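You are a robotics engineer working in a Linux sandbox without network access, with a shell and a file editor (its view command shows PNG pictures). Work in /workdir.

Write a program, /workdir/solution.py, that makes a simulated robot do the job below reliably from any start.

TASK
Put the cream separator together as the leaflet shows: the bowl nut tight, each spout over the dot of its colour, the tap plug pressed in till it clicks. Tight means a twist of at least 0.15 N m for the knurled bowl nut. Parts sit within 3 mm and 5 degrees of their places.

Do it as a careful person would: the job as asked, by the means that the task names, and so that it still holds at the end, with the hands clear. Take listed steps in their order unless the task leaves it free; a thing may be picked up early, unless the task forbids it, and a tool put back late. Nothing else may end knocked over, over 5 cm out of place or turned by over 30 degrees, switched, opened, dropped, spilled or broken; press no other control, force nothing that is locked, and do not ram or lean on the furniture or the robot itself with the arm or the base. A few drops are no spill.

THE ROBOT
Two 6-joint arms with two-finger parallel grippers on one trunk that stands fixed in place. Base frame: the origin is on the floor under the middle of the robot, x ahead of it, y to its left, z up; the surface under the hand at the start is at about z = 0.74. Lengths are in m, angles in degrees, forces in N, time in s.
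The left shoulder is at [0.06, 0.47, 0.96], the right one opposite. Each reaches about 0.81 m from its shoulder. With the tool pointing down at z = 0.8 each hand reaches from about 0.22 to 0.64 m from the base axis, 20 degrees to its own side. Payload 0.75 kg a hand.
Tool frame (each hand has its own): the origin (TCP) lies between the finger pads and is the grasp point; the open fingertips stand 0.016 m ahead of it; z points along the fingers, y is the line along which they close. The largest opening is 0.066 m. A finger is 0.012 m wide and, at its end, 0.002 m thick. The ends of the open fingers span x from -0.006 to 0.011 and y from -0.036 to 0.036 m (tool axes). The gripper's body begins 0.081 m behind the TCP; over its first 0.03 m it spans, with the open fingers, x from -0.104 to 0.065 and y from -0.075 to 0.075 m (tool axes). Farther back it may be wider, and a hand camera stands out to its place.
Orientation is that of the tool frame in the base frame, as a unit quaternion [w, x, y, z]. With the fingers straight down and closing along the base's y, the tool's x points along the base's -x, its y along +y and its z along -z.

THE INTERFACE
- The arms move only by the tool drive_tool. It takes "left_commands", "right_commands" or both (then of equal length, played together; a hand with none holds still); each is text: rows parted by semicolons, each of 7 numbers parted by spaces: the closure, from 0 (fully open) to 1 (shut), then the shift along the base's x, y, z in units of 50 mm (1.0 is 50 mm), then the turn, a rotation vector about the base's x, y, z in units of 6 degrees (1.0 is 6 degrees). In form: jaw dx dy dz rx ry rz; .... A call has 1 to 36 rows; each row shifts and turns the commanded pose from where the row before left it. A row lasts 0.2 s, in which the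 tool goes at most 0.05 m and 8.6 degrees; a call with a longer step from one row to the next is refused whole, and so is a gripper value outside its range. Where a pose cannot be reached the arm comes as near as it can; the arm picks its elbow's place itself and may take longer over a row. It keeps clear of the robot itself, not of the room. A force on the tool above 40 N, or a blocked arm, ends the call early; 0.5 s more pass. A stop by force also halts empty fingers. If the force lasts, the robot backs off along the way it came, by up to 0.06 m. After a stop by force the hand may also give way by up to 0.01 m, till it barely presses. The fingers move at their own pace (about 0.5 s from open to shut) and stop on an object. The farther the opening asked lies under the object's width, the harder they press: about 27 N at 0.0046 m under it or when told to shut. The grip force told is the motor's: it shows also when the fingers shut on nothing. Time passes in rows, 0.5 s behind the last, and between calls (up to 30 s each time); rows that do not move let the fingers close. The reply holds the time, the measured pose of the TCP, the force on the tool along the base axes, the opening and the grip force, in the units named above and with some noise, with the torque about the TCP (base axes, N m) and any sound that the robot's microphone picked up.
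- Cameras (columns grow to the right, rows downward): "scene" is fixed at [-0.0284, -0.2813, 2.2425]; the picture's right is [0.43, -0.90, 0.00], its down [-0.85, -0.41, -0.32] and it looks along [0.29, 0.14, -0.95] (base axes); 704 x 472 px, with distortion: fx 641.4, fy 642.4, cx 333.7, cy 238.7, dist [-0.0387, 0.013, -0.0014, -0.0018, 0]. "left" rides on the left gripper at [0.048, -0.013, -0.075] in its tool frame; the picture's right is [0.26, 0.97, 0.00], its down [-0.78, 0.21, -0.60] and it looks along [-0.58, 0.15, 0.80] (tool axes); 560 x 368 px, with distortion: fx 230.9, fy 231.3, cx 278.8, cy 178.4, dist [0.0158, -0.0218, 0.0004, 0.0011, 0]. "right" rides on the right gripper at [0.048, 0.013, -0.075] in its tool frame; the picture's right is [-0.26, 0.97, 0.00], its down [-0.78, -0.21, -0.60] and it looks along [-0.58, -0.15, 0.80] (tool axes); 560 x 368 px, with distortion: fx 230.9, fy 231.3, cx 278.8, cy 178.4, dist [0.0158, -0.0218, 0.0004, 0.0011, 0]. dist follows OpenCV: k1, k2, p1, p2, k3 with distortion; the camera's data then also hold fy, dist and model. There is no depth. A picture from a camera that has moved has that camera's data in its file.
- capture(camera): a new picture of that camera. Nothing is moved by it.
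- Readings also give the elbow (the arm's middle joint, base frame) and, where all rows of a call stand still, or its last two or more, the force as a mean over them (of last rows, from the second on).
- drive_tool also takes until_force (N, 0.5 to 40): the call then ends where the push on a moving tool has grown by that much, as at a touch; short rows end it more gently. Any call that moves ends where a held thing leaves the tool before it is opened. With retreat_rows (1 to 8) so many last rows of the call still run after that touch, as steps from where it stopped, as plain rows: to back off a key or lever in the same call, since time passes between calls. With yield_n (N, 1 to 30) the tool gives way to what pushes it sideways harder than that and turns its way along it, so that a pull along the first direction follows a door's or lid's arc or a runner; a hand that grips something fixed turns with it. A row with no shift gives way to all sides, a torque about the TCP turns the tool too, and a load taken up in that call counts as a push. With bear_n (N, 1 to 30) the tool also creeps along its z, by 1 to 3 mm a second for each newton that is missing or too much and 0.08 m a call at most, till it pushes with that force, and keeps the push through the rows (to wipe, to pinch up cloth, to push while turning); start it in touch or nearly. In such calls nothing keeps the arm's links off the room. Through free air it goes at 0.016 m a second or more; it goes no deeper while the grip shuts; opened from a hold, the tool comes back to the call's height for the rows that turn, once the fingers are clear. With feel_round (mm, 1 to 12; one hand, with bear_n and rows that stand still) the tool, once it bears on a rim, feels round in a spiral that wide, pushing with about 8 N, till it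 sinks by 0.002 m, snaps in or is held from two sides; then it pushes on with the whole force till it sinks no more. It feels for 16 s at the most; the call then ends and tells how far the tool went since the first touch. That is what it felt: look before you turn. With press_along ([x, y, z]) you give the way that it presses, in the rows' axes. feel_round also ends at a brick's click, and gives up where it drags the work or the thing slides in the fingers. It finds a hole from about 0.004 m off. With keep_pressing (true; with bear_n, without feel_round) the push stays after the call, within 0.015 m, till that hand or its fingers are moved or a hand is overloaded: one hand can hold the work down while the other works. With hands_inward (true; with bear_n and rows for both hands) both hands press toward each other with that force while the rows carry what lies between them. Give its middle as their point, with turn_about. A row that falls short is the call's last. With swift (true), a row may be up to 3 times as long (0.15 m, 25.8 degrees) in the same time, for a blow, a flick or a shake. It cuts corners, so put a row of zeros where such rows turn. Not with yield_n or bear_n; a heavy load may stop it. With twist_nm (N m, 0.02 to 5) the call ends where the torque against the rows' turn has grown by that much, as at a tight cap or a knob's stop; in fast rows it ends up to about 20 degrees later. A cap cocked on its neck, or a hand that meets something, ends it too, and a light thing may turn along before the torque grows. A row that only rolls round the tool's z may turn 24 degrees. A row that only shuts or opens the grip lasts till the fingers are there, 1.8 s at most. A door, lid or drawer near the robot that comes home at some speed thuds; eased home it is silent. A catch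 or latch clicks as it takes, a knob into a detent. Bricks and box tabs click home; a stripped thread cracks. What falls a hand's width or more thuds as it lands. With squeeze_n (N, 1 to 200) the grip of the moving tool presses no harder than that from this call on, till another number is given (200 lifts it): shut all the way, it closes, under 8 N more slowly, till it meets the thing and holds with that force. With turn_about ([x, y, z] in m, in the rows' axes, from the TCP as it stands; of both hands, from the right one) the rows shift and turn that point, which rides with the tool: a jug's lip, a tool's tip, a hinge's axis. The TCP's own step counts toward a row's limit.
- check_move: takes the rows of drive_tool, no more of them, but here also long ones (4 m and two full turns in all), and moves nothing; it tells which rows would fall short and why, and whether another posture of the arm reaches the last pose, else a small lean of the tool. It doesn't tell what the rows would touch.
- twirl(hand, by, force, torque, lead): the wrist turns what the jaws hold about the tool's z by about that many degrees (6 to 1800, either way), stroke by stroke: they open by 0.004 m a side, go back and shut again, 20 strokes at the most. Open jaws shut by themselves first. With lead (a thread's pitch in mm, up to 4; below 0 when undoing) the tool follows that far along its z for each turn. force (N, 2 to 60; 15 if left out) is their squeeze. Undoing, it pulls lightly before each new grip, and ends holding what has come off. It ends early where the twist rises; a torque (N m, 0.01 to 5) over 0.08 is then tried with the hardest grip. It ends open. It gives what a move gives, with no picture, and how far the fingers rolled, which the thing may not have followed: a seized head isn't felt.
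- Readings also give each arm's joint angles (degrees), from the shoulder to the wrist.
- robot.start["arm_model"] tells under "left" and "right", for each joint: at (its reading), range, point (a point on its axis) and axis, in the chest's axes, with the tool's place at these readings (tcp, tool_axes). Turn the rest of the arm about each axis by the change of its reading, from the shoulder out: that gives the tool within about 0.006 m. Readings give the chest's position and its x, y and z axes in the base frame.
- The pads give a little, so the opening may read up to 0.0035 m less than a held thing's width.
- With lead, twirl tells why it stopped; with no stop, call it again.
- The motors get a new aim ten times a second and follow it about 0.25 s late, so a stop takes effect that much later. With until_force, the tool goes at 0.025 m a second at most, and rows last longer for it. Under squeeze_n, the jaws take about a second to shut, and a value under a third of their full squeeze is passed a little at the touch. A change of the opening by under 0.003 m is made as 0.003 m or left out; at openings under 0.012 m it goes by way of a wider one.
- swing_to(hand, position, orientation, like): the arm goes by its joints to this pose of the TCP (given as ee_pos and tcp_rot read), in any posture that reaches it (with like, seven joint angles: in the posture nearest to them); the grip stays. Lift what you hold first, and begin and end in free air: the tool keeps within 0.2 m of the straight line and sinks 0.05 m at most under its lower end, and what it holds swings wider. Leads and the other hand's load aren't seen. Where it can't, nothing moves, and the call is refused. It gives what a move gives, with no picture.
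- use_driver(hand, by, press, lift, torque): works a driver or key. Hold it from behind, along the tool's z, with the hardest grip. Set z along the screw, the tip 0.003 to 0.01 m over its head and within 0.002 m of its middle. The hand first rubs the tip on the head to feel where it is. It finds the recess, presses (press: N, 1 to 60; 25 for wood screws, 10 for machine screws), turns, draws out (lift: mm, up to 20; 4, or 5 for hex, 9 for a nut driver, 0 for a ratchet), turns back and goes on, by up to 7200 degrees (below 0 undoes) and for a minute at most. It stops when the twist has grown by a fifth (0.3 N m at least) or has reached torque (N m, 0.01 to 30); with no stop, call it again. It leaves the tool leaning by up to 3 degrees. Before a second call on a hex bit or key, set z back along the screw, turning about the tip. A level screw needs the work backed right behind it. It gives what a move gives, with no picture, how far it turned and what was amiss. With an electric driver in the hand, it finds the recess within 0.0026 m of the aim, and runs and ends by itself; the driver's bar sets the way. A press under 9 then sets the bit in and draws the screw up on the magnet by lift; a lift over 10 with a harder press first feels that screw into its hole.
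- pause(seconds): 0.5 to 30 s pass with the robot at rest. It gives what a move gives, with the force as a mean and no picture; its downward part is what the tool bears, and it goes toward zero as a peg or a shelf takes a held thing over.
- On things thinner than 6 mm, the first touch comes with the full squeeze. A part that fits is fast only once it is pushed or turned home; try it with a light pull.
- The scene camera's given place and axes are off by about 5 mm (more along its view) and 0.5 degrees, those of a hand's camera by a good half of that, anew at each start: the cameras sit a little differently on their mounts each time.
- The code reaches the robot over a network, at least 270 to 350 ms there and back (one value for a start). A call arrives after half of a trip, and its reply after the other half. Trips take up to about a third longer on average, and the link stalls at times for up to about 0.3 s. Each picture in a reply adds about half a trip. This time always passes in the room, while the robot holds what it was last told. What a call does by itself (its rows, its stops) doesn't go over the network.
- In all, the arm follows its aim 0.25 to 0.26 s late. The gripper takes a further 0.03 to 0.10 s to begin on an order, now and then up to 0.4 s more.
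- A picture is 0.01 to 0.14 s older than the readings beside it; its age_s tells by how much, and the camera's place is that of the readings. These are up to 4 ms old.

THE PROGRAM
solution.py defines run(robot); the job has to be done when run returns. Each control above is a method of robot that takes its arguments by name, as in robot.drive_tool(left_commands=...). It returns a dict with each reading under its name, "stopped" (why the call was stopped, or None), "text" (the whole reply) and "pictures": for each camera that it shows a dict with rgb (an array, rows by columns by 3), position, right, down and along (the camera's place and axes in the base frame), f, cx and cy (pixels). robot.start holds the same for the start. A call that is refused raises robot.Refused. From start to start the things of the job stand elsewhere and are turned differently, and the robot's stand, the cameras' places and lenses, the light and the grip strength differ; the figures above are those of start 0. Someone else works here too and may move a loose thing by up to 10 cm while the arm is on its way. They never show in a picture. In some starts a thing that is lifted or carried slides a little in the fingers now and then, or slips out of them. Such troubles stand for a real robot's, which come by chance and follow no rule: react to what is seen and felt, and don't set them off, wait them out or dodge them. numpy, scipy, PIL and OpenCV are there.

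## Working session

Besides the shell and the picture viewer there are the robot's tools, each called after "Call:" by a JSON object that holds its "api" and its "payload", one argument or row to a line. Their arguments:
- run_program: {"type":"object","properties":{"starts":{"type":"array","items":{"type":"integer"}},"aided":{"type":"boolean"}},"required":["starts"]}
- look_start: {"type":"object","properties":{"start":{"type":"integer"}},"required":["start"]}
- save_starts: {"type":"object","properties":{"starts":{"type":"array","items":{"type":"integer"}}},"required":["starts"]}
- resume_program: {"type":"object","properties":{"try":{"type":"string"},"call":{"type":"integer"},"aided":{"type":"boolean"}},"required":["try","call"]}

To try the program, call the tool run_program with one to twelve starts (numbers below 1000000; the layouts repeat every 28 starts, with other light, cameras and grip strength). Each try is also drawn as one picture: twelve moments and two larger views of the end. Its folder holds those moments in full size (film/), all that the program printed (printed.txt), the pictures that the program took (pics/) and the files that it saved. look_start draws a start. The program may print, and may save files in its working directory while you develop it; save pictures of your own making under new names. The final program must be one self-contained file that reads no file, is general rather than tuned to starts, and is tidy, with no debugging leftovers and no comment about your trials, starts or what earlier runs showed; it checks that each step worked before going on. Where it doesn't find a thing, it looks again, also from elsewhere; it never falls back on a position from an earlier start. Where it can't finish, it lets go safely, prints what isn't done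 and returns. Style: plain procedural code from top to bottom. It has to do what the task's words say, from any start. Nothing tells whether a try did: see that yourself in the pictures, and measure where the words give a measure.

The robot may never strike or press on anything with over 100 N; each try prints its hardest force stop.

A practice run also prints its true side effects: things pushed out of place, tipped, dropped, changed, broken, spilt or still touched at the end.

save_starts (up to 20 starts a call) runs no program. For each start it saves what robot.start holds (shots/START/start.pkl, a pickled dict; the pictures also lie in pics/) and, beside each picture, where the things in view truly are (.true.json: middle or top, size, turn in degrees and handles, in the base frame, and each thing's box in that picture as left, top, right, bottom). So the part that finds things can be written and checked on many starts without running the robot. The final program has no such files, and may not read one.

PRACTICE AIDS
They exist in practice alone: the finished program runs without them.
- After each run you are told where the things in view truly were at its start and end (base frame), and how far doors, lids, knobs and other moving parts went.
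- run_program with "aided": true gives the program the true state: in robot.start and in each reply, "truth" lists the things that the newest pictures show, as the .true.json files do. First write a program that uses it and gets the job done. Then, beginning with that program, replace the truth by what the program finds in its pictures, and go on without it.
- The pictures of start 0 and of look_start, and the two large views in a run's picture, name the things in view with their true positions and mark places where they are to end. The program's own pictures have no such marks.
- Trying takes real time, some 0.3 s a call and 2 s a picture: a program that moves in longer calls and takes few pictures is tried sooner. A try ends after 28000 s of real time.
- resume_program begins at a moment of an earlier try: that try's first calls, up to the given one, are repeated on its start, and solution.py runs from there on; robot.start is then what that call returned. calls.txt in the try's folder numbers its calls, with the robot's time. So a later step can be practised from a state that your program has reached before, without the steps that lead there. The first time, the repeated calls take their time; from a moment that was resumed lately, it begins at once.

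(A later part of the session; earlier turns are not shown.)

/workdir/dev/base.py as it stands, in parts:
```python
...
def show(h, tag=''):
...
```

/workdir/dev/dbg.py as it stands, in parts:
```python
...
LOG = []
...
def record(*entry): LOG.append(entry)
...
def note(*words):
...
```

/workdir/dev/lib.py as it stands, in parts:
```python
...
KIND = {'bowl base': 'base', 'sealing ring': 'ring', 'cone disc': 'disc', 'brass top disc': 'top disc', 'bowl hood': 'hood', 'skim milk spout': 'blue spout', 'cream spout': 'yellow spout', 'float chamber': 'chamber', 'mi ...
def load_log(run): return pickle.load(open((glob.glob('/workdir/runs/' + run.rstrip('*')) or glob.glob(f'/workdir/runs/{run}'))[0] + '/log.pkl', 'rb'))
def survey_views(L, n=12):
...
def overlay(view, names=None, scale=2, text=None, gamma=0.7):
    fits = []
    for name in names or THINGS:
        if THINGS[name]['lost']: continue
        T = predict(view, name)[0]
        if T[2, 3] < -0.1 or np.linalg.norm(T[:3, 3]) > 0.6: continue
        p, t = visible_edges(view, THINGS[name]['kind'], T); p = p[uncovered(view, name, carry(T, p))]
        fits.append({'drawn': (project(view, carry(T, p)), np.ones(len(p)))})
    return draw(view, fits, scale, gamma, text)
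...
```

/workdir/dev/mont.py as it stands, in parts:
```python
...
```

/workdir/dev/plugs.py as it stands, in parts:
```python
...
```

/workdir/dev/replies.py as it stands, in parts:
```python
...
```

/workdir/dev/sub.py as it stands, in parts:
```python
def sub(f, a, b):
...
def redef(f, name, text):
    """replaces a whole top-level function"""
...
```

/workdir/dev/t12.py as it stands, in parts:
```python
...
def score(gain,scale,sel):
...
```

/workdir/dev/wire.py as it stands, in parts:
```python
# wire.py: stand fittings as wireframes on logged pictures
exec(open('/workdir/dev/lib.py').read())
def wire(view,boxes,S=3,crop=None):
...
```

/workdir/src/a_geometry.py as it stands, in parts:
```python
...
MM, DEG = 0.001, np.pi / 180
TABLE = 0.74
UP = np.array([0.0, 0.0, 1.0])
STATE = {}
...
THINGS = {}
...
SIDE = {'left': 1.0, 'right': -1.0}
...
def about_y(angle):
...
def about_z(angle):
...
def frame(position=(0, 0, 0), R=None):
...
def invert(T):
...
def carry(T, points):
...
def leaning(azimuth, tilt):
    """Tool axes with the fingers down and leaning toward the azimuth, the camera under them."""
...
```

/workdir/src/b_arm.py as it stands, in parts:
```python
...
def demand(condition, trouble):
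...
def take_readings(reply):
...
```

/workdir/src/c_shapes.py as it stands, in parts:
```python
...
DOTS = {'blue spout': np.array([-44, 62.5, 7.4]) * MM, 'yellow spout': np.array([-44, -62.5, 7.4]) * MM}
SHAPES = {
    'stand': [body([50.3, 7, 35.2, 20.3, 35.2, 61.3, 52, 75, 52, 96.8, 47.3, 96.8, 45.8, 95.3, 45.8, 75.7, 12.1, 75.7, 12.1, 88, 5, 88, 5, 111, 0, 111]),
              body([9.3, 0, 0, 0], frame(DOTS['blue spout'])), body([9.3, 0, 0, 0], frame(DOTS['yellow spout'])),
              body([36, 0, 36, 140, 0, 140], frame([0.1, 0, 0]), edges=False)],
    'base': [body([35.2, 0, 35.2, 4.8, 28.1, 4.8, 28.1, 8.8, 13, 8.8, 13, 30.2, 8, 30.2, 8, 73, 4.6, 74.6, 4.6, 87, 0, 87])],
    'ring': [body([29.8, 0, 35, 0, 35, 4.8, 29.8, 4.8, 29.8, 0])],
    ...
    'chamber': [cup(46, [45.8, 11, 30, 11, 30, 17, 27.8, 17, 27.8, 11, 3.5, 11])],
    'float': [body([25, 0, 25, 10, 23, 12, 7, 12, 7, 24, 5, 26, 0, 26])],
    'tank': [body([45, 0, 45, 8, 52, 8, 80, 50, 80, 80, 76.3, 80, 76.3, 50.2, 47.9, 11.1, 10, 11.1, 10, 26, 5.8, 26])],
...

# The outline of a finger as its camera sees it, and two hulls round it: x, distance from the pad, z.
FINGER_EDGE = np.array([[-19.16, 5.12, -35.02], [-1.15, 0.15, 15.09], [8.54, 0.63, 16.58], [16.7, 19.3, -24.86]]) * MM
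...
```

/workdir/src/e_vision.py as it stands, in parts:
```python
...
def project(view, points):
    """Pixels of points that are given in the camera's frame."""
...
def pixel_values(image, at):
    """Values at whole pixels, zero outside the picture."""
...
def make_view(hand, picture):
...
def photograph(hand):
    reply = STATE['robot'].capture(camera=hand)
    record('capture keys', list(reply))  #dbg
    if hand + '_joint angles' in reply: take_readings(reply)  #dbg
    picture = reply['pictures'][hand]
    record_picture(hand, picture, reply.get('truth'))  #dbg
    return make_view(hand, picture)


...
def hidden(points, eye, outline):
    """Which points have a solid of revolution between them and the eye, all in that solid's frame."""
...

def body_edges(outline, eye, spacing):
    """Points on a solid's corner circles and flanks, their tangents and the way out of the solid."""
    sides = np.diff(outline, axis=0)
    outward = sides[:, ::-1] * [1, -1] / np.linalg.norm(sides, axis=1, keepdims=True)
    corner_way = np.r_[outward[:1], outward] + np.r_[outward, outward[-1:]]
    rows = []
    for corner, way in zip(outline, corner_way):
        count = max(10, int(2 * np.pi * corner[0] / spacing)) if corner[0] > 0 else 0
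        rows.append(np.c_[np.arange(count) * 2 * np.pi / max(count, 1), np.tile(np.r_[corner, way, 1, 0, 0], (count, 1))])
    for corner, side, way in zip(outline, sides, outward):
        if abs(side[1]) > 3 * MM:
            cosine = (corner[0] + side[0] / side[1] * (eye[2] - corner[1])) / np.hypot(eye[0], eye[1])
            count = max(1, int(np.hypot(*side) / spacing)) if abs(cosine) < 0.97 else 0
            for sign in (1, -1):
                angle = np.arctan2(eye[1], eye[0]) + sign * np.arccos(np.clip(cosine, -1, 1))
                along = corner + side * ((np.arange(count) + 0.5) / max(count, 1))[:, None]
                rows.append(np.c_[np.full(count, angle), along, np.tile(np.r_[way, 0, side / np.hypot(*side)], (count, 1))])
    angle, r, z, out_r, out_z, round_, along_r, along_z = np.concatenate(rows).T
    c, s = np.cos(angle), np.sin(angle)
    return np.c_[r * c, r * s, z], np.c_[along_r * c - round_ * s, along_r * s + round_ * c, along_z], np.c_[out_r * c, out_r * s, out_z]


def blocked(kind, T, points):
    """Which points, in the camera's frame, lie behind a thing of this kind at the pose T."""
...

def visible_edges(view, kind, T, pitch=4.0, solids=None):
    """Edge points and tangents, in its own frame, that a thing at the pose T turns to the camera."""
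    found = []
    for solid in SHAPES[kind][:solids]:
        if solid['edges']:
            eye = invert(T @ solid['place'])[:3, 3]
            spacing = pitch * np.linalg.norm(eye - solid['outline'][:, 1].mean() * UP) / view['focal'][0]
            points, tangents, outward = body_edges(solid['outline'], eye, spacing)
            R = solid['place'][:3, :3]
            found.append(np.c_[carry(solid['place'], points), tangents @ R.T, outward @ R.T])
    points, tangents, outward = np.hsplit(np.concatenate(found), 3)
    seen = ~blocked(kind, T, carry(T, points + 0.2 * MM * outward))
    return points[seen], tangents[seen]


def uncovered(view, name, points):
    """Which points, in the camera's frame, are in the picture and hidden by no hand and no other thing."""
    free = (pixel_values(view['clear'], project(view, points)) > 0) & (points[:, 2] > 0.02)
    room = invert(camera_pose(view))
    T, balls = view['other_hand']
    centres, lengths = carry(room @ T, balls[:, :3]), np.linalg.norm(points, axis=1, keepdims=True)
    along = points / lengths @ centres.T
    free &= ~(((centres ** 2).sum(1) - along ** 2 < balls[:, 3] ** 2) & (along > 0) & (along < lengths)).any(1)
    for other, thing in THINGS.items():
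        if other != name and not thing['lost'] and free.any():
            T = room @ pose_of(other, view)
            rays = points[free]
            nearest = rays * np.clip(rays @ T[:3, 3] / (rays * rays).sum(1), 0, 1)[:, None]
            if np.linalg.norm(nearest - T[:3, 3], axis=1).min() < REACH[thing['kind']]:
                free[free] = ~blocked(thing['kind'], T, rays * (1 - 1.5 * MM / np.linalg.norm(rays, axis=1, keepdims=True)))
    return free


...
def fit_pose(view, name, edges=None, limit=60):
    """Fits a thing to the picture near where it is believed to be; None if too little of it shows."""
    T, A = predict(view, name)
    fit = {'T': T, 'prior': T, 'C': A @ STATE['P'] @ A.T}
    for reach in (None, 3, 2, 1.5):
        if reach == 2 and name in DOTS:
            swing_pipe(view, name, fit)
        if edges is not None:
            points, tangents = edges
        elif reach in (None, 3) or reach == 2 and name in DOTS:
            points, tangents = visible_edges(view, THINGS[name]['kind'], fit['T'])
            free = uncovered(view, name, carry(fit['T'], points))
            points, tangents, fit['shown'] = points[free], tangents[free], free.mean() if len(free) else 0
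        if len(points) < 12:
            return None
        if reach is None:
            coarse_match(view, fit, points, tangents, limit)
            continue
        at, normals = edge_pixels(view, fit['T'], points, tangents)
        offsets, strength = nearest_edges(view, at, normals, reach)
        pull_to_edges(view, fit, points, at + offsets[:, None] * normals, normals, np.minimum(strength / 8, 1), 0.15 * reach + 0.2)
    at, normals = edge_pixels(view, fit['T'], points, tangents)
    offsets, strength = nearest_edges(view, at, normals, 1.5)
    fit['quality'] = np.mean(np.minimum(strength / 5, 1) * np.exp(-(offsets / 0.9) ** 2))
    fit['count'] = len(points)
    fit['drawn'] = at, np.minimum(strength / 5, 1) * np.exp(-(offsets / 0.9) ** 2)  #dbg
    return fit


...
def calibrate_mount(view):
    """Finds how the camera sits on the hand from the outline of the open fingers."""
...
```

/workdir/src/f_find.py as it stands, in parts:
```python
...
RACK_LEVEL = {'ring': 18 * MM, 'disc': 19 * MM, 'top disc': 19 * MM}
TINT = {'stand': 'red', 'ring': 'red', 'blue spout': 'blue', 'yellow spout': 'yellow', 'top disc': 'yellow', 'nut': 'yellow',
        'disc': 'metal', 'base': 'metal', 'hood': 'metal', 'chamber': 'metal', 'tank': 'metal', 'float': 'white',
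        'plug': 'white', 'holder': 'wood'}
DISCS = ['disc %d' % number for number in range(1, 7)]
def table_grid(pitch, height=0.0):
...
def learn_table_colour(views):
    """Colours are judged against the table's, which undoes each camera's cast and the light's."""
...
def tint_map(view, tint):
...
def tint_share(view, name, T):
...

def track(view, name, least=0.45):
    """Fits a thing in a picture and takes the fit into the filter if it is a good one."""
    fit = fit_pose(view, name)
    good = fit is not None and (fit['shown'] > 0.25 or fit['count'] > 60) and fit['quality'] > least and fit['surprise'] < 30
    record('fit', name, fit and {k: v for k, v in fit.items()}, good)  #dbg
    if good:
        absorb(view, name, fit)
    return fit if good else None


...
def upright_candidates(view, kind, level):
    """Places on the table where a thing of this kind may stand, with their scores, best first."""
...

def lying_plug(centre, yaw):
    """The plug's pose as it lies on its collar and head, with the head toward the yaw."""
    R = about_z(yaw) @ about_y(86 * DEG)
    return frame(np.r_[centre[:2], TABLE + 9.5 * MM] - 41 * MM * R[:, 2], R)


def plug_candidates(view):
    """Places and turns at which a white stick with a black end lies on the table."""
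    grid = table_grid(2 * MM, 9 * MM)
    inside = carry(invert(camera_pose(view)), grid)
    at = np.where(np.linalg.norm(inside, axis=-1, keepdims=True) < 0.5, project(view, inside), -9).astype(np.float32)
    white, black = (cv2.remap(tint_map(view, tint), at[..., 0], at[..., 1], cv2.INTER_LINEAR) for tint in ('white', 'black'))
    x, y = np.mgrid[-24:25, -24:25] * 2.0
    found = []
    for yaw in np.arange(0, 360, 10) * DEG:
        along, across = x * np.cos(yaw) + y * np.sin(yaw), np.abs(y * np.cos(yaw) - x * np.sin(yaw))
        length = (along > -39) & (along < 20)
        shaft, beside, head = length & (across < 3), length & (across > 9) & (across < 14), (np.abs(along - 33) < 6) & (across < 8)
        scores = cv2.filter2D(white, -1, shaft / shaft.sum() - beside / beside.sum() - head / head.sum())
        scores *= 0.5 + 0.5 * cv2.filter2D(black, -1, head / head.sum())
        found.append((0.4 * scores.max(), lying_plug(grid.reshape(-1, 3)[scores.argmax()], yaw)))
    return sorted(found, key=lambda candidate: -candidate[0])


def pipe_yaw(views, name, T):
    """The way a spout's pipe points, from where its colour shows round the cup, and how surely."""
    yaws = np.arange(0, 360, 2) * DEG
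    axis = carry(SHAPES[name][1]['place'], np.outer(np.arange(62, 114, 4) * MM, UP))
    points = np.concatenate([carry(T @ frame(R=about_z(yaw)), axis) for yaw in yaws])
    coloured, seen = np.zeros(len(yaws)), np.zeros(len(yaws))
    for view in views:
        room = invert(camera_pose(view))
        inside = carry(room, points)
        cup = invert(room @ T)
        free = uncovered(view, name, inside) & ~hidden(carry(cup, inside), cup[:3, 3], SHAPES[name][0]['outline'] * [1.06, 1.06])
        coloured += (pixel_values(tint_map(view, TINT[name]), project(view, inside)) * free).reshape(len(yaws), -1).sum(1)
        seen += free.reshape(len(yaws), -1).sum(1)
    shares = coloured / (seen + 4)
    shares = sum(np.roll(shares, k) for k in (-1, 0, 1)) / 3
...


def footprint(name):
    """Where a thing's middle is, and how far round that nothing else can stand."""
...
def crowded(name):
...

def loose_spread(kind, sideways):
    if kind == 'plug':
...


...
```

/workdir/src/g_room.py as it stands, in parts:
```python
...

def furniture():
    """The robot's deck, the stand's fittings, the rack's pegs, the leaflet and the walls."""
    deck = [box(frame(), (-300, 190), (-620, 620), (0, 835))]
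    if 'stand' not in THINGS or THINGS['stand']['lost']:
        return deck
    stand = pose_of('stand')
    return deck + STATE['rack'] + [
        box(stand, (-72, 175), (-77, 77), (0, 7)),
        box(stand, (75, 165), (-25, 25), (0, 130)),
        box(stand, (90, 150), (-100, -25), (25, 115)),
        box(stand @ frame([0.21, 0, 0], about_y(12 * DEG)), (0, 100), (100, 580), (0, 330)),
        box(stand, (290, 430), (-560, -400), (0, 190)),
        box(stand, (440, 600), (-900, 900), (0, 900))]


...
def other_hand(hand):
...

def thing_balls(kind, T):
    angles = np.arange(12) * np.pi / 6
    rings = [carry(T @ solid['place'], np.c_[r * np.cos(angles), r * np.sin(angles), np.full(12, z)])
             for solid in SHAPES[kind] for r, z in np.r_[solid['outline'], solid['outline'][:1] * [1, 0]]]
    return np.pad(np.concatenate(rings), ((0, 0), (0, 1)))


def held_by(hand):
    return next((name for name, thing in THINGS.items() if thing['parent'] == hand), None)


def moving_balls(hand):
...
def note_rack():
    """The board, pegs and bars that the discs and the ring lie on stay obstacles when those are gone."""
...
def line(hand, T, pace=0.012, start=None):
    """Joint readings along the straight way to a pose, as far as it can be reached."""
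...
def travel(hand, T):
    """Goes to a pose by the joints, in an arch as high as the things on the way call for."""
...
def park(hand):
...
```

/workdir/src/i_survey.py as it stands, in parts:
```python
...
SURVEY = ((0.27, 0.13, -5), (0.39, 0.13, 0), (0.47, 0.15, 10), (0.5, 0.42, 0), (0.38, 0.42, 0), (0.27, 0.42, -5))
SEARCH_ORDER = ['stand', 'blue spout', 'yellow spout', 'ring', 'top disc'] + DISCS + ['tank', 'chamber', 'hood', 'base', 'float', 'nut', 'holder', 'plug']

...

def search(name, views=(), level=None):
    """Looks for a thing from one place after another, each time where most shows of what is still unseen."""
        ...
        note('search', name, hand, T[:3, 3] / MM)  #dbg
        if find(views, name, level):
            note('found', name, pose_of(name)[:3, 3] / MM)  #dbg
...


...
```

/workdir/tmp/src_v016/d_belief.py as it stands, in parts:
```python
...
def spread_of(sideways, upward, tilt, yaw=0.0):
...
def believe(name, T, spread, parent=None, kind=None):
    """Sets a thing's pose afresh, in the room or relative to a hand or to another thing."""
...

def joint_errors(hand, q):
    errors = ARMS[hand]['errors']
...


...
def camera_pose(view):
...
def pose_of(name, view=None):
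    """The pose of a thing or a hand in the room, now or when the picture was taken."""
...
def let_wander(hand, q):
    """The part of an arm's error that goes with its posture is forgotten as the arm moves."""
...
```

```bash
cd /workdir && cp -r src tmp/src_v018
python - <<'EOF'
exec(open('/workdir/dev/sub.py').read())
# shapes
redef('c','body','''
def body(outline, place=None, rounded=False):
    """A solid of revolution: (radius, height) corners in mm, up the outside and down the inside."""
    return {'outline': np.reshape(outline, (-1, 2)) * MM, 'place': frame() if place is None else place, 'rounded': rounded}


def box(place, x, y, z):
    """A box by its ranges in mm along the axes of a place."""
    ranges = np.array([x, y, z]) * MM
    return invert(place @ frame(ranges.mean(1))), (ranges[:, 1] - ranges[:, 0]) / 2
''')
sub('c','''frame(DOTS['yellow spout'])),
              body([36, 0, 36, 140, 0, 140], frame([0.1, 0, 0]), edges=False)],''','''frame(DOTS['yellow spout']))],''')
sub('c',"5, 26, 0, 26])],","5, 26, 0, 26], rounded=True)],")
sub('c',"# The outline of a finger","""# The stand's plate, and what rises from it: column, bridge, crank and handle. Ranges in mm from the spindle.
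PLATE = (-72, 170), (-77, 77), (0, 7)
FITTINGS = [((90, 154), (-23, 23), (0, 126)), ((30, 90), (-20, 20), (0, 56)), ((113, 131), (-47, -23), (35, 112)), ((111, 133), (-100, -46), (33, 55))]

# The outline of a finger""")
redef('g','box','')
redef('g','furniture','''
def furniture():
    """The robot's deck, the stand's fittings, the rack's pegs, the leaflet and the walls."""
    deck = [box(frame(), (-300, 190), (-620, 620), (0, 835))]
    if 'stand' not in THINGS or THINGS['stand']['lost']:
        return deck
    stand = pose_of('stand')
    return deck + STATE['rack'] + [box(stand, *ranges) for ranges in [PLATE] + FITTINGS] + [
        box(stand @ frame([0.21, 0, 0], about_y(12 * DEG)), (0, 100), (100, 580), (0, 330)),
        box(stand, (290, 430), (-560, -400), (0, 190)),
        box(stand, (440, 600), (-900, 900), (0, 900))]
''')
redef('g','thing_balls','''
def thing_balls(kind, T):
    """Points all over a thing's surface."""
    angles, rings = np.arange(12) * np.pi / 6, []
    for solid in SHAPES[kind]:
        outline = np.r_[solid['outline'][:1] * [0.1, 1], solid['outline']]
        for a, b in zip(outline, outline[1:]):
            for r, z in np.linspace(a, b, int(np.hypot(*(b - a)) / 0.02) + 2)[1:]:
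                rings.append(carry(T @ solid['place'], np.c_[r * np.cos(angles), r * np.sin(angles), np.full(12, z)]))
    return np.pad(np.concatenate(rings), ((0, 0), (0, 1)))
''')
# vision
redef('e','body_edges','''
def body_edges(solid, eye, spacing):
    """Points on a solid's corner circles and flanks, their tangents and the way out of the solid."""
    outline = solid['outline']
    sides = np.diff(outline, axis=0)
    outward = sides[:, ::-1] * [1, -1] / np.linalg.norm(sides, axis=1, keepdims=True)
    rows = []
    for corner, below, above in zip(outline, np.r_[[[0, -1]], outward], np.r_[outward, outward[-1:]]):
        count = max(10, int(2 * np.pi * corner[0] / spacing)) if corner[0] > 0 else 0
        angles = np.arange(count) * 2 * np.pi / max(count, 1)
        if solid['rounded']:
            to_eye = np.c_[eye[0] * np.cos(angles) + eye[1] * np.sin(angles), np.full(count, eye[2])] - corner
            angles = angles[(to_eye @ below) * (to_eye @ above) < 0]
        rows.append(np.c_[angles, np.tile(np.r_[corner, below + above, 1, 0, 0], (len(angles), 1))])
    for corner, side, way in zip(outline, sides, outward):
        if abs(side[1]) > 3 * MM:
            cosine = (corner[0] + side[0] / side[1] * (eye[2] - corner[1])) / np.hypot(eye[0], eye[1])
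            count = max(1, int(np.hypot(*side) / spacing)) if abs(cosine) < 0.97 else 0
            for sign in (1, -1):
                angle = np.arctan2(eye[1], eye[0]) + sign * np.arccos(np.clip(cosine, -1, 1))
                along = corner + side * ((np.arange(count) + 0.5) / max(count, 1))[:, None]
                rows.append(np.c_[np.full(count, angle), along, np.tile(np.r_[way, 0, side / np.hypot(*side)], (count, 1))])
    angle, r, z, out_r, out_z, round_, along_r, along_z = np.concatenate(rows).T
    c, s = np.cos(angle), np.sin(angle)
    return np.c_[r * c, r * s, z], np.c_[along_r * c - round_ * s, along_r * s + round_ * c, along_z], np.c_[out_r * c, out_r * s, out_z]
''')
redef('e','visible_edges','''
def visible_edges(view, kind, T, pitch=4.0, solids=None):
    """Edge points and tangents, in its own frame, that a thing at the pose T turns to the camera."""
    found = []
    for solid in SHAPES[kind][:solids]:
        eye = invert(T @ solid['place'])[:3, 3]
        spacing = pitch * np.linalg.norm(eye - solid['outline'][:, 1].mean() * UP) / view['focal'][0]
        points, tangents, outward = body_edges(solid, eye, spacing * (0.6 if solid['rounded'] else 1))
        R = solid['place'][:3, :3]
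        found.append(np.c_[carry(solid['place'], points), tangents @ R.T, outward @ R.T])
    points, tangents, outward = np.hsplit(np.concatenate(found), 3)
    seen = ~blocked(kind, T, carry(T, points + 0.2 * MM * outward))
    return points[seen], tangents[seen]


def behind_box(back, half, points):
    """Which points, in the camera's frame, have a box before them."""
    rays = points @ back[:3, :3].T + 1e-9
    crossings = np.array([(-half - back[:3, 3]) / rays, (half - back[:3, 3]) / rays])
    enter, leave = crossings.min(0).max(1), crossings.max(0).min(1)
    return (0 < enter) & (enter < np.minimum(leave, 0.99))
''')
sub('e',"""    for other, thing in THINGS.items():
        if other != name and not thing['lost'] and free.any():""","""    for ranges in FITTINGS if known('stand') else ():
        free &= ~behind_box(*box(room @ pose_of('stand'), *ranges), points)
    for other, thing in THINGS.items():
        if other != name and not thing['lost'] and free.any():""")
sub('g',"    if 'stand' not in THINGS or THINGS['stand']['lost']:","    if not known('stand'):")
sub('d',"def joint_errors(hand, q):","""def known(name):
    return name in THINGS and not THINGS[name]['lost']


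def joint_errors(hand, q):""")
sub('e',"""    fit['quality'] = np.mean(np.minimum(strength / 5, 1) * np.exp(-(offsets / 0.9) ** 2))
    fit['count'] = len(points)
    fit['drawn'] = at, np.minimum(strength / 5, 1) * np.exp(-(offsets / 0.9) ** 2)  #dbg""","""    matches = np.minimum(strength / 5, 1) * np.exp(-(offsets / 0.9) ** 2)
    fit.update(quality=matches.mean(), count=len(points), outlying=matches[np.hypot(points[:, 0], points[:, 1]) > 0.065])
    fit['drawn'] = at, matches  #dbg""")
sub('e',"""    record('capture keys', list(reply))  #dbg
    if hand + '_joint angles' in reply: take_readings(reply)  #dbg
""","")
# finding
redef('f','lying_plug','''
def ground(points):
    """The height of what a thing would lie on at these places: the table or the stand's plate."""
    x, y, _ = np.moveaxis(carry(invert(pose_of('stand')), points), -1, 0) / MM
    return TABLE + PLATE[2][1] * MM * ((x > PLATE[0][0]) & (x < PLATE[0][1]) & (np.abs(y) < PLATE[1][1]))


def lying_plug(centre, yaw):
    """The plug's pose as it lies on its collar and head, with the head toward the yaw."""
    collar, head = ground(centre + np.outer([-25 * MM, 25 * MM], about_z(yaw)[:, 0])) + [7.6 * MM, 11.7 * MM]
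    R = about_z(yaw) @ about_y(np.pi / 2 - (head - collar) / (50 * MM))
    return frame(np.r_[centre[:2], (collar + head) / 2] - 41 * MM * R[:, 2], R)
''')
sub('f',"""    grid = table_grid(2 * MM, 9 * MM)
""","""    grid = table_grid(2 * MM)
    grid[..., 2] = cv2.blur(ground(grid), (21, 21)) + 9 * MM
""")
redef('f','plug_candidates','''
def plug_candidates(view):
    """Places and turns at which a white stick with a black end lies on the table or the plate."""
    grid = table_grid(2 * MM)
    grid[..., 2] = cv2.blur(ground(grid), (21, 21)) + 9 * MM
    inside = carry(invert(camera_pose(view)), grid)
    at = np.where(np.linalg.norm(inside, axis=-1, keepdims=True) < 0.5, project(view, inside), -9).astype(np.float32)
    white, black = (cv2.remap(tint_map(view, tint), at[..., 0], at[..., 1], cv2.INTER_LINEAR) for tint in ('white', 'black'))
    x, y = np.mgrid[-24:25, -24:25] * 2.0
    yaws, scores = np.arange(0, 360, 10) * DEG, []
    for yaw in yaws:
        along, across = x * np.cos(yaw) + y * np.sin(yaw), np.abs(y * np.cos(yaw) - x * np.sin(yaw))
        length = (along > -39) & (along < 20)
        shaft, head = length & (across < 3), (np.abs(along - 33) < 6) & (across < 8)
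        beside = length & (across > 9) & (across < 14)
        stick = cv2.filter2D(white, -1, shaft / shaft.sum() - 2 * beside / beside.sum() - head / head.sum())
        scores.append(0.4 * stick * (0.5 + 0.5 * cv2.filter2D(black, -1, head / head.sum())))
    best = np.max(scores, 0)
    peaks = np.argwhere((best == cv2.dilate(best, np.ones((9, 9)))) & (best > 0.05))
    return [(best[row, column], lying_plug(grid[row, column], yaws[np.argmax([score[row, column] for score in scores])])) for row, column in peaks]
''')
redef('f','pipe_yaw','''
def pipe_yaw(views, name, T, limit=180):
    """How far a spout's pipe has swung from the pose T, by where its colour shows round the cup, and how surely."""
    yaws = np.arange(-limit, limit, 2) * DEG
    axis = carry(SHAPES[name][1]['place'], np.outer(np.arange(62, 114, 4) * MM, UP))
    points = np.concatenate([carry(T @ frame(R=about_z(yaw)), axis) for yaw in yaws])
    coloured, seen = np.zeros(len(yaws)), np.zeros(len(yaws))
    for view in views:
        room = invert(camera_pose(view))
        inside = carry(room, points)
        cup = invert(room @ T)
        free = uncovered(view, name, inside) & ~hidden(carry(cup, inside), cup[:3, 3], SHAPES[name][0]['outline'] * [1.06, 1.06])
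        free &= np.linalg.norm(inside, axis=1) < 0.5
        coloured += (pixel_values(tint_map(view, TINT[name]), project(view, inside)) * free).reshape(len(yaws), -1).sum(1)
        seen += free.reshape(len(yaws), -1).sum(1)
    shares = np.convolve(coloured / (seen + 4), [0.2, 0.2, 0.2, 0.2, 0.2], 'same')
    return yaws[shares.argmax()], shares.max()
''')
redef('f','loose_spread','''
def loose_spread(kind, sideways, disturbed=False):
    """How far a thing may be from where it is supposed to stand."""
    if kind == 'plug':
        return spread_of(sideways, 2.5, 5, 8)
    yaw = 2 if kind == 'stand' else 3 if kind in DOTS else 0
    return spread_of(sideways, 4, 4, yaw) if disturbed else spread_of(sideways, 0.5 if kind in RACK_LEVEL else 0.2, 0.3, yaw)
''')
redef('f','find','''
def likeness(view, name, limit):
    """How well a picture shows a thing near where it is believed to be, with the fit; None if it would not show."""
    let_wander(view['hand'], view['q'])
    fit = fit_pose(view, name, limit=limit)
    if fit is None or fit['shown'] < 0.45:
        return None
    return fit['quality'] * min(tint_share(view, name, fit['T']) / 0.35, 1) * (fit['surprise'] < 30), fit


def witnesses(views, name):
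    """The pictures that were taken near a thing, the nearest first."""
    distances = [np.linalg.norm(camera_pose(view)[:3, 3] - pose_of(name)[:3, 3]) for view in views]
    return [views[index] for index in np.argsort(distances) if distances[index] < 0.48]


def try_candidate(views, name, T, view, disturbed):
    """How well the pictures agree that a thing stands at this pose, and the pose made better."""
    kind = THINGS[name]['kind']
    believe(name, T, loose_spread(kind, 30, disturbed))
    if crowded(name):
        return None
    if name in DOTS:
        yaw, sureness = pipe_yaw(views, name, T, 184)
        believe(name, T @ frame(R=about_z(yaw)), loose_spread(kind, 30, disturbed))
        if sureness < 0.4:
            return 0, T
    merit, fit = likeness(view, name, 5) or (0, None)
    if merit < 0.4:
        return 0, T
    T, merits = camera_pose(view) @ fit['T'], [merit]
    believe(name, T, loose_spread(kind, 2, disturbed))
    for other in witnesses([other for other in views if other is not view], name):
        if len(merits) < 4:
            merits += (likeness(other, name, 60) or ())[:1]
    merits = sorted(merits)[-3:]
    return (sum(merits) + 0.2) / (len(merits) + 0.5), T


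def find(views, name, least, disturbed=False):
    """Searches the pictures for a thing that is not known yet or no longer where it was."""
    thing, candidates = THINGS[name], []
    kind, last = thing['kind'], pose_of(name)
    for view, level in itertools.product(views, {RACK_LEVEL.get(kind, 0.0)} | ({0.0} if disturbed else set())):
        if (kind, level) not in view:
            view[kind, level] = plug_candidates(view) if kind == 'plug' else upright_candidates(view, kind, level)
        candidates += [(score, T, view) for score, T in view[kind, level] if score > 0.07]
    tried = []
    for _, T, view in sorted(candidates, key=lambda candidate: -candidate[0]):
        repeats = [merit for merit, other, _, _ in tried if np.linalg.norm(other[:3, 3] - T[:3, 3]) < 0.015]
        result = None if len(repeats) > 1 or any(repeats) else try_candidate(views, name, T, view, disturbed)
        if result:
            tried.append((*result, T, view))
            if result[0] > 0.7 or len(tried) == 14:
                break
    merit, T, _, view = max(tried, key=lambda trial: trial[0], default=(0, None, None, None))
    record('find', name, [(round(t[0], 2), t[1][:2, 3].round(3)) for t in tried])  #dbg
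    believe(name, T if merit > least else last, loose_spread(kind, 30, disturbed))
    thing['lost'] = merit <= least
    if merit > least:
        for other in [view] + witnesses([other for other in views if other is not view], name):
            let_wander(other['hand'], other['q'])
            track(other, name, 0.5, 5 if other is view else 60)
    return merit > least
''')
sub('f',"tried.append((*result, T, view))","tried.append((*result, view))")
sub('f',"for merit, other, _, _ in tried","for merit, other, _ in tried")
sub('f',"merit, T, _, view = max(tried, key=lambda trial: trial[0], default=(0, None, None, None))","merit, T, view = max(tried, key=lambda trial: trial[0], default=(0, None, None))")
sub('f','''def track(view, name, least=0.45):''','''def track(view, name, least=0.45, limit=60):''')
sub('f','''    fit = fit_pose(view, name)
    good =''','''    fit = fit_pose(view, name, limit=limit)
    good =''')
sub('i',"SEARCH_ORDER = ['stand', 'blue spout', 'yellow spout', 'ring', 'top disc'] + DISCS + ['tank', 'chamber', 'hood', 'base', 'float', 'nut', 'holder', 'plug']",
 "SEARCH_ORDER = ['stand', 'blue spout', 'yellow spout', 'ring', 'top disc', 'tank', 'chamber'] + DISCS + ['hood', 'base', 'float', 'nut', 'holder', 'plug']")
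redef('i','survey','''
def find_all(views):
    """Finds first what is plain to see and then, where that leaves room, the rest."""
    for name in SEARCH_ORDER:
        believe(name, frame([0.43, 0, TABLE]), np.zeros(6), kind='disc' if name in DISCS else name)
        THINGS[name]['lost'] = True
    demand(find(views, 'stand', 0.45) or search('stand', views), 'the stand is nowhere to be seen')
    for least, name in itertools.product((0.6, 0.5), SEARCH_ORDER):
        if not known(name):
            find(views, name, least)
            note('find', name, least, known(name), pose_of(name)[:3, 3] / MM)  #dbg


def survey():
    """Photographs the whole table with both hands and finds every part."""
    views = []
    for hand in SIDE:
        calibrate_mount(make_view(hand, STATE['robot'].start['pictures'][hand]))
    for hand in ('right', 'left'):
        park(other_hand(hand))
        for x, y, tilt in SURVEY:
            travel(hand, frame([x, y * SIDE[hand], 1.0], leaning(0, tilt * DEG)))
            views.append(photograph(hand))
    learn_table_colour(views)
    find_all(views)
    for name in SEARCH_ORDER:
        if not known(name) and name != 'holder':
            demand(search(name, views), 'the %s is nowhere to be seen' % name)
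    note_rack()
''')
sub('i',"def search(name, views=(), level=None):","def search(name, views=()):")
sub('i',"        if find(views, name, level):","        if find(views, name, 0.52, True):")
EOF
cat > dev/t21.py <<'EOF'
# finder on logged surveys against truth
exec(open('/workdir/dev/lib.py').read())
def true_places(L):
    out=[]
    for e in [e for e in L if e[0]=='picture'][:12]:
        for t in (e[4]['things'] if isinstance(e[4],dict) else e[4] or []):
            if t['name'] in KIND and not any(k==KIND[t['name']] and np.linalg.norm(np.subtract(c,t['centre']))<0.02 for k,c,_ in out): out.append((KIND[t['name']],t['centre'],t))
    return out
for run in sys.argv[1:]:
    L=load_log(run); V=survey_views(L); THINGS.clear(); STATE['P']=STATE['P'][:50,:50]; LOG.clear(); learn_table_colour(V); t0=time.time()
    find_all(V); TP=true_places(L); line=[]
    for n in SEARCH_ORDER:
        F=[e for e in LOG if e[0]=='find' and e[1]==n]; kind=THINGS[n]['kind']; tr=F[-1][2]
        c=footprint(n)[0] if n not in DOTS else carry(pose_of(n),[0.032,0,0])
        d=min([np.linalg.norm(np.subtract(x,c)[:2]) for k,x,_ in TP if k==kind],default=-0.001)/MM
        best=max([t[0] for t in tr],default=0)
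        false=[t[0] for f in F for t in f[2] if n not in('plug','stand','holder') and min([np.linalg.norm(np.subtract(x[:2],t[1])) for k,x,_ in TP if k==kind],default=0)>(0.06 if n in DOTS else 0.035)]
        line.append('%s %d%s%s%s'%(n.replace(' spout','').replace('disc ','d'),100*best,'' if known(n) else ' LOST',' OFF%d'%d if known(n) and d>9 else '',' f%d'%(100*max(false)) if false and max(false)>0.4 else ''))
    print(run,'%.0fs'%(time.time()-t0),', '.join(line),flush=True)
EOF
(python dev/t21.py 018_start{0,2,5,7,8,13} > tmp/a.txt 2>&1 &  python dev/t21.py 018_start{15,17,18,23,24,27} > tmp/b.txt 2>&1; wait); cat tmp/a.txt tmp/b.txt
```

```text
018_start0 27s stand 61, blue 62, yellow 68, ring 67, top disc 0 LOST, tank 78 OFF9, chamber 66, d1 71, d2 73, d3 69 f49, d4 68 f50, d5 68 f48, d6 67 f49, hood 60 f48, base 65, float 62 f52, nut 75, holder 73, plug 61
018_start2 29s stand 67, blue 62, yellow 73, ring 66, top disc 66, tank 77, chamber 62, d1 69 f53, d2 70 f54, d3 69 f51, d4 69 f49, d5 68 f49, d6 68 f53, hood 75, base 68, float 75, nut 75, holder 70, plug 69
018_start5 31s stand 63, blue 48 LOST, yellow 0 LOST, ring 74, top disc 71, tank 59 OFF9, chamber 61, d1 74, d2 73, d3 71, d4 68 f52, d5 67 f52, d6 64 f51, hood 79, base 70 f46, float 75, nut 82, holder 74, plug 52
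018_start7 32s stand 54, blue 0 LOST, yellow 0 LOST, ring 63 f41, top disc 61 f43, tank 69, chamber 61, d1 69 f53, d2 67 f53, d3 69 f53, d4 67 f54, d5 67 f54, d6 66 f54, hood 72, base 64, float 69 f55, nut 70 f56, holder 45 LOST, plug 53
018_start8 28s stand 68, blue 65, yellow 55 OFF10, ring 75 OFF11, top disc 76 OFF13, tank 74 OFF12, chamber 63 OFF12, d1 72 OFF14, d2 75 OFF13, d3 74 OFF12, d4 72 OFF12, d5 70 OFF14, d6 78 OFF11 f49, hood 80 OFF13, base 68 OFF13 f44, float 56 OFF185 f56, nut 80 OFF18, holder 80, plug 69
018_start13 27s stand 65, blue 61, yellow 71, ring 74 OFF10, top disc 74 OFF10, tank 77 OFF10, chamber 64 OFF12, d1 74 OFF12, d2 71 OFF9, d3 75 OFF9, d4 68 OFF11 f53, d5 67 OFF10 f52, d6 68 OFF9 f53, hood 68 OFF10 f47, base 68 OFF11, float 66 OFF14 f55, nut 79 OFF13, holder 75, plug 52
018_start15 27s stand 62, blue 0 LOST, yellow 66, ring 52, top disc 70, tank 74, chamber 66, d1 68 f44, d2 68 f50, d3 68 f46, d4 67 f47, d5 64 f45, d6 41 LOST f44, hood 68 f43, base 65 f41, float 59 f48, nut 73, holder 75, plug 59
018_start17 30s stand 68, blue 61, yellow 0 LOST, ring 71, top disc 73, tank 70 OFF9, chamber 64, d1 70, d2 70, d3 69 f50, d4 67 f51, d5 64 f50, d6 64 f49, hood 72, base 63, float 69 f46, nut 73, holder 73, plug 68
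018_start18 29s stand 63, blue 56, yellow 0 LOST, ring 72, top disc 71, tank 69, chamber 63, d1 76, d2 70, d3 71, d4 70 f54, d5 69 f54, d6 66 f54, hood 76, base 69 f41, float 67 f47, nut 56, holder 73, plug 68
018_start23 31s stand 67, blue 60, yellow 67, ring 75, top disc 68, tank 70, chamber 63, d1 76, d2 72, d3 68 f49, d4 68 f47, d5 67 f47, d6 66 f48, hood 77, base 67 f47, float 60 OFF10 f51, nut 80, holder 77, plug 64
018_start24 28s stand 61, blue 57, yellow 0 LOST, ring 74, top disc 70, tank 70, chamber 64, d1 74, d2 73, d3 73, d4 74, d5 71, d6 69 f57, hood 76, base 65, float 72, nut 80, holder 74, plug 64
018_start27 27s stand 64, blue 62, yellow 63, ring 63, top disc 65, tank 76, chamber 66, d1 75, d2 72, d3 76, d4 72, d5 70, d6 66 f54, hood 74, base 67, float 66 f52, nut 76, holder 76, plug 62
```

```bash
cd /workdir && python - <<'EOF'
exec(open('/workdir/dev/sub.py').read())
sub('f',"""        yaw, sureness = pipe_yaw(views, name, T, 184)
        believe(name, T @ frame(R=about_z(yaw)), loose_spread(kind, 30, disturbed))
        if sureness < 0.4:
            return 0, T
""","""        yaw, sureness = pipe_yaw(view, name, T, 184)
        believe(name, T @ frame(R=about_z(yaw)), loose_spread(kind, 30, disturbed))
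        if sureness < 0.45:
            return None
""")
redef('f','pipe_yaw','''
def pipe_yaw(view, name, T, limit):
    """How far a spout's pipe has swung from the pose T, by where its colour shows round the cup, and how surely."""
    yaws, seen = np.arange(-limit, limit, 2) * DEG, invert(camera_pose(view)) @ T
    axis = carry(SHAPES[name][1]['place'], np.outer(np.arange(62, 114, 4) * MM, UP))
    points = np.concatenate([axis @ about_z(yaw).T for yaw in yaws])
    free = uncovered(view, name, carry(seen, points)) & ~hidden(points, invert(seen)[:3, 3], SHAPES[name][0]['outline'] * 1.06)
    coloured = pixel_values(tint_map(view, TINT[name]), project(view, carry(seen, points))) * free
    shares = coloured.reshape(len(yaws), -1).sum(1) / (free.reshape(len(yaws), -1).sum(1) + 3)
    shares = np.convolve(shares, [0.1, 0.25, 0.3, 0.25, 0.1], 'same')
    return yaws[shares.argmax()], shares.max()
''')
EOF
cat > dev/t22.py <<'EOF'
exec(open('/workdir/dev/lib.py').read())
run,name=sys.argv[1:3]
L=load_log(run); V=survey_views(L); THINGS.clear(); STATE['P']=STATE['P'][:50,:50]; LOG.clear(); learn_table_colour(V)
_t=try_candidate
def try_candidate(views,n,T,view,d):
    r=_t(views,n,T,view,d)
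    if n==name and r:
        believe(n,T,loose_spread(THINGS[n]['kind'],30)); f=fit_pose(view,n,limit=5)
        print(n,[v is view for v in V].index(True),T[:2,3].round(3),round(r[0],2),f and (round(f['quality'],2),round(f['shown'],2),round(tint_share(view,n,f['T']),2),round(f['surprise'],1)))
    return r
find_all(V)
EOF
python dev/t22.py 018_start0 'top disc' | head -16 > tmp/a.txt & python dev/t22.py 018_start15 'disc 6' | head -16 >tmp/b.txt; wait;  python dev/t22.py 018_start8 'float' | head -16; cat tmp/a.txt tmp/b.txt
```

```text
float 7 [0.626 0.303] 0.53 (np.float64(0.55), np.float64(0.68), np.float32(0.94), np.float64(0.4))
float 7 [0.648 0.136] 0.26 (np.float64(0.45), np.float64(0.54), np.float32(0.44), np.float64(0.1))
float 9 [0.617 0.079] 0 (np.float64(0.42), np.float64(0.45), np.float32(0.0), np.float64(0.2))
float 0 [ 0.553 -0.172] 0 None
float 4 [ 0.691 -0.337] 0 None
float 8 [0.755 0.205] 0.57 (np.float64(0.65), np.float64(1.0), np.float32(0.42), np.float64(0.1))
float 10 [0.404 0.565] 0 (np.float64(0.35), np.float64(1.0), np.float32(0.77), np.float64(0.4))
float 9 [0.497 0.742] 0 (np.float64(0.39), np.float64(1.0), np.float32(0.91), np.float64(0.1))
float 4 [ 0.69  -0.335] 0 None
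float 11 [0.361 0.744] 0 (np.float64(0.29), np.float64(1.0), np.float32(0.98), np.float64(0.1))
float 8 [0.793 0.088] 0.43 (np.float64(0.44), np.float64(1.0), np.float32(0.38), np.float64(0.0))
float 9 [0.495 0.558] 0 (np.float64(0.38), np.float64(1.0), np.float32(0.8), np.float64(0.0))
float 8 [0.793 0.22 ] 0.49 (np.float64(0.54), np.float64(1.0), np.float32(0.74), np.float64(0.1))
float 9 [0.449 0.565] 0 (np.float64(0.17), np.float64(1.0), np.float32(0.74), np.float64(0.4))
float 7 [0.626 0.303] 0.57 (np.float64(0.53), np.float64(0.68), np.float32(0.94), np.float64(0.5))
float 7 [0.648 0.136] 0.26 (np.float64(0.45), np.float64(0.54), np.float32(0.44), np.float64(0.1))
top disc 7 [0.361 0.033] 0 (np.float64(0.85), np.float64(0.34), np.float32(0.89), np.float64(0.4))
top disc 7 [0.557 0.33 ] 0 (np.float64(0.34), np.float64(0.73), np.float32(0.5), np.float64(0.1))
top disc 9 [0.565 0.359] 0 (np.float64(0.18), np.float64(0.94), np.float32(0.41), np.float64(0.1))
top disc 11 [0.543 0.359] 0 (np.float64(0.21), np.float64(1.0), np.float32(0.28), np.float64(0.1))
top disc 11 [0.545 0.36 ] 0 (np.float64(0.21), np.float64(1.0), np.float32(0.28), np.float64(0.1))
top disc 7 [0.554 0.285] 0 (np.float64(0.29), np.float64(1.0), np.float32(0.31), np.float64(0.2))
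top disc 8 [0.558 0.334] 0 (np.float64(0.21), np.float64(0.71), np.float32(0.42), np.float64(0.1))
top disc 0 [ 0.545 -0.049] 0 (np.float64(0.22), np.float64(0.73), np.float32(0.44), np.float64(0.2))
top disc 0 [0.364 0.033] 0 (np.float64(0.82), np.float64(0.29), np.float32(0.92), np.float64(0.1))
top disc 0 [ 0.542 -0.048] 0 (np.float64(0.28), np.float64(0.7), np.float32(0.23), np.float64(0.2))
top disc 5 [ 0.221 -0.785] 0 (np.float64(0.19), np.float64(0.75), np.float32(0.45), np.float64(0.0))
top disc 5 [ 0.263 -0.785] 0 (np.float64(0.19), np.float64(1.0), np.float32(0.38), np.float64(0.5))
top disc 7 [0.545 0.287] 0 (np.float64(0.27), np.float64(1.0), np.float32(0.31), np.float64(0.1))
top disc 0 [0.339 0.021] 0 (np.float64(0.3), np.float64(0.72), np.float32(0.37), np.float64(0.2))
top disc 7 [0.361 0.033] 0 (np.float64(0.86), np.float64(0.39), np.float32(0.88), np.float64(0.3))
top disc 11 [0.543 0.359] 0 (np.float64(0.18), np.float64(1.0), np.float32(0.28), np.float64(0.7))
disc 6 0 [0.326 0.149] 0.64 (np.float64(0.67), np.float64(0.71), np.float32(0.87), np.float64(0.5))
disc 6 1 [0.495 0.163] 0 (np.float64(0.27), np.float64(0.59), np.float32(0.83), np.float64(0.0))
disc 6 6 [0.433 0.321] 0 (np.float64(0.66), np.float64(0.41), np.float32(1.0), np.float64(0.2))
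disc 6 8 [0.43  0.318] 0 (np.float64(0.22), np.float64(0.75), np.float32(0.61), np.float64(0.3))
disc 6 8 [0.742 0.278] 0 (np.float64(0.38), np.float64(1.0), np.float32(0.34), np.float64(0.1))
disc 6 7 [0.621 0.222] 0.39 (np.float64(0.44), np.float64(1.0), np.float32(0.48), np.float64(0.5))
disc 6 6 [0.467 0.057] 0.46 (np.float64(0.47), np.float64(0.75), np.float32(1.0), np.float64(0.8))
disc 6 1 [0.503 0.165] 0 (np.float64(0.24), np.float64(0.67), np.float32(0.94), np.float64(0.4))
disc 6 7 [0.62  0.097] 0 (np.float64(0.31), np.float64(1.0), np.float32(0.86), np.float64(0.1))
disc 6 8 [0.745 0.166] 0 (np.float64(0.4), np.float64(1.0), np.float32(0.56), np.float64(0.1))
disc 6 8 [0.62  0.084] 0 (np.float64(0.28), np.float64(0.84), np.float32(0.71), np.float64(0.3))
disc 6 7 [0.445 0.32 ] 0 (np.float64(0.29), np.float64(1.0), np.float32(0.73), np.float64(0.1))
disc 6 8 [0.741 0.166] 0.41 (np.float64(0.41), np.float64(1.0), np.float32(0.51), np.float64(0.2))
disc 6 8 [0.7  0.07] 0.49 (np.float64(0.53), np.float64(0.52), np.float32(0.8), np.float64(0.1))
```

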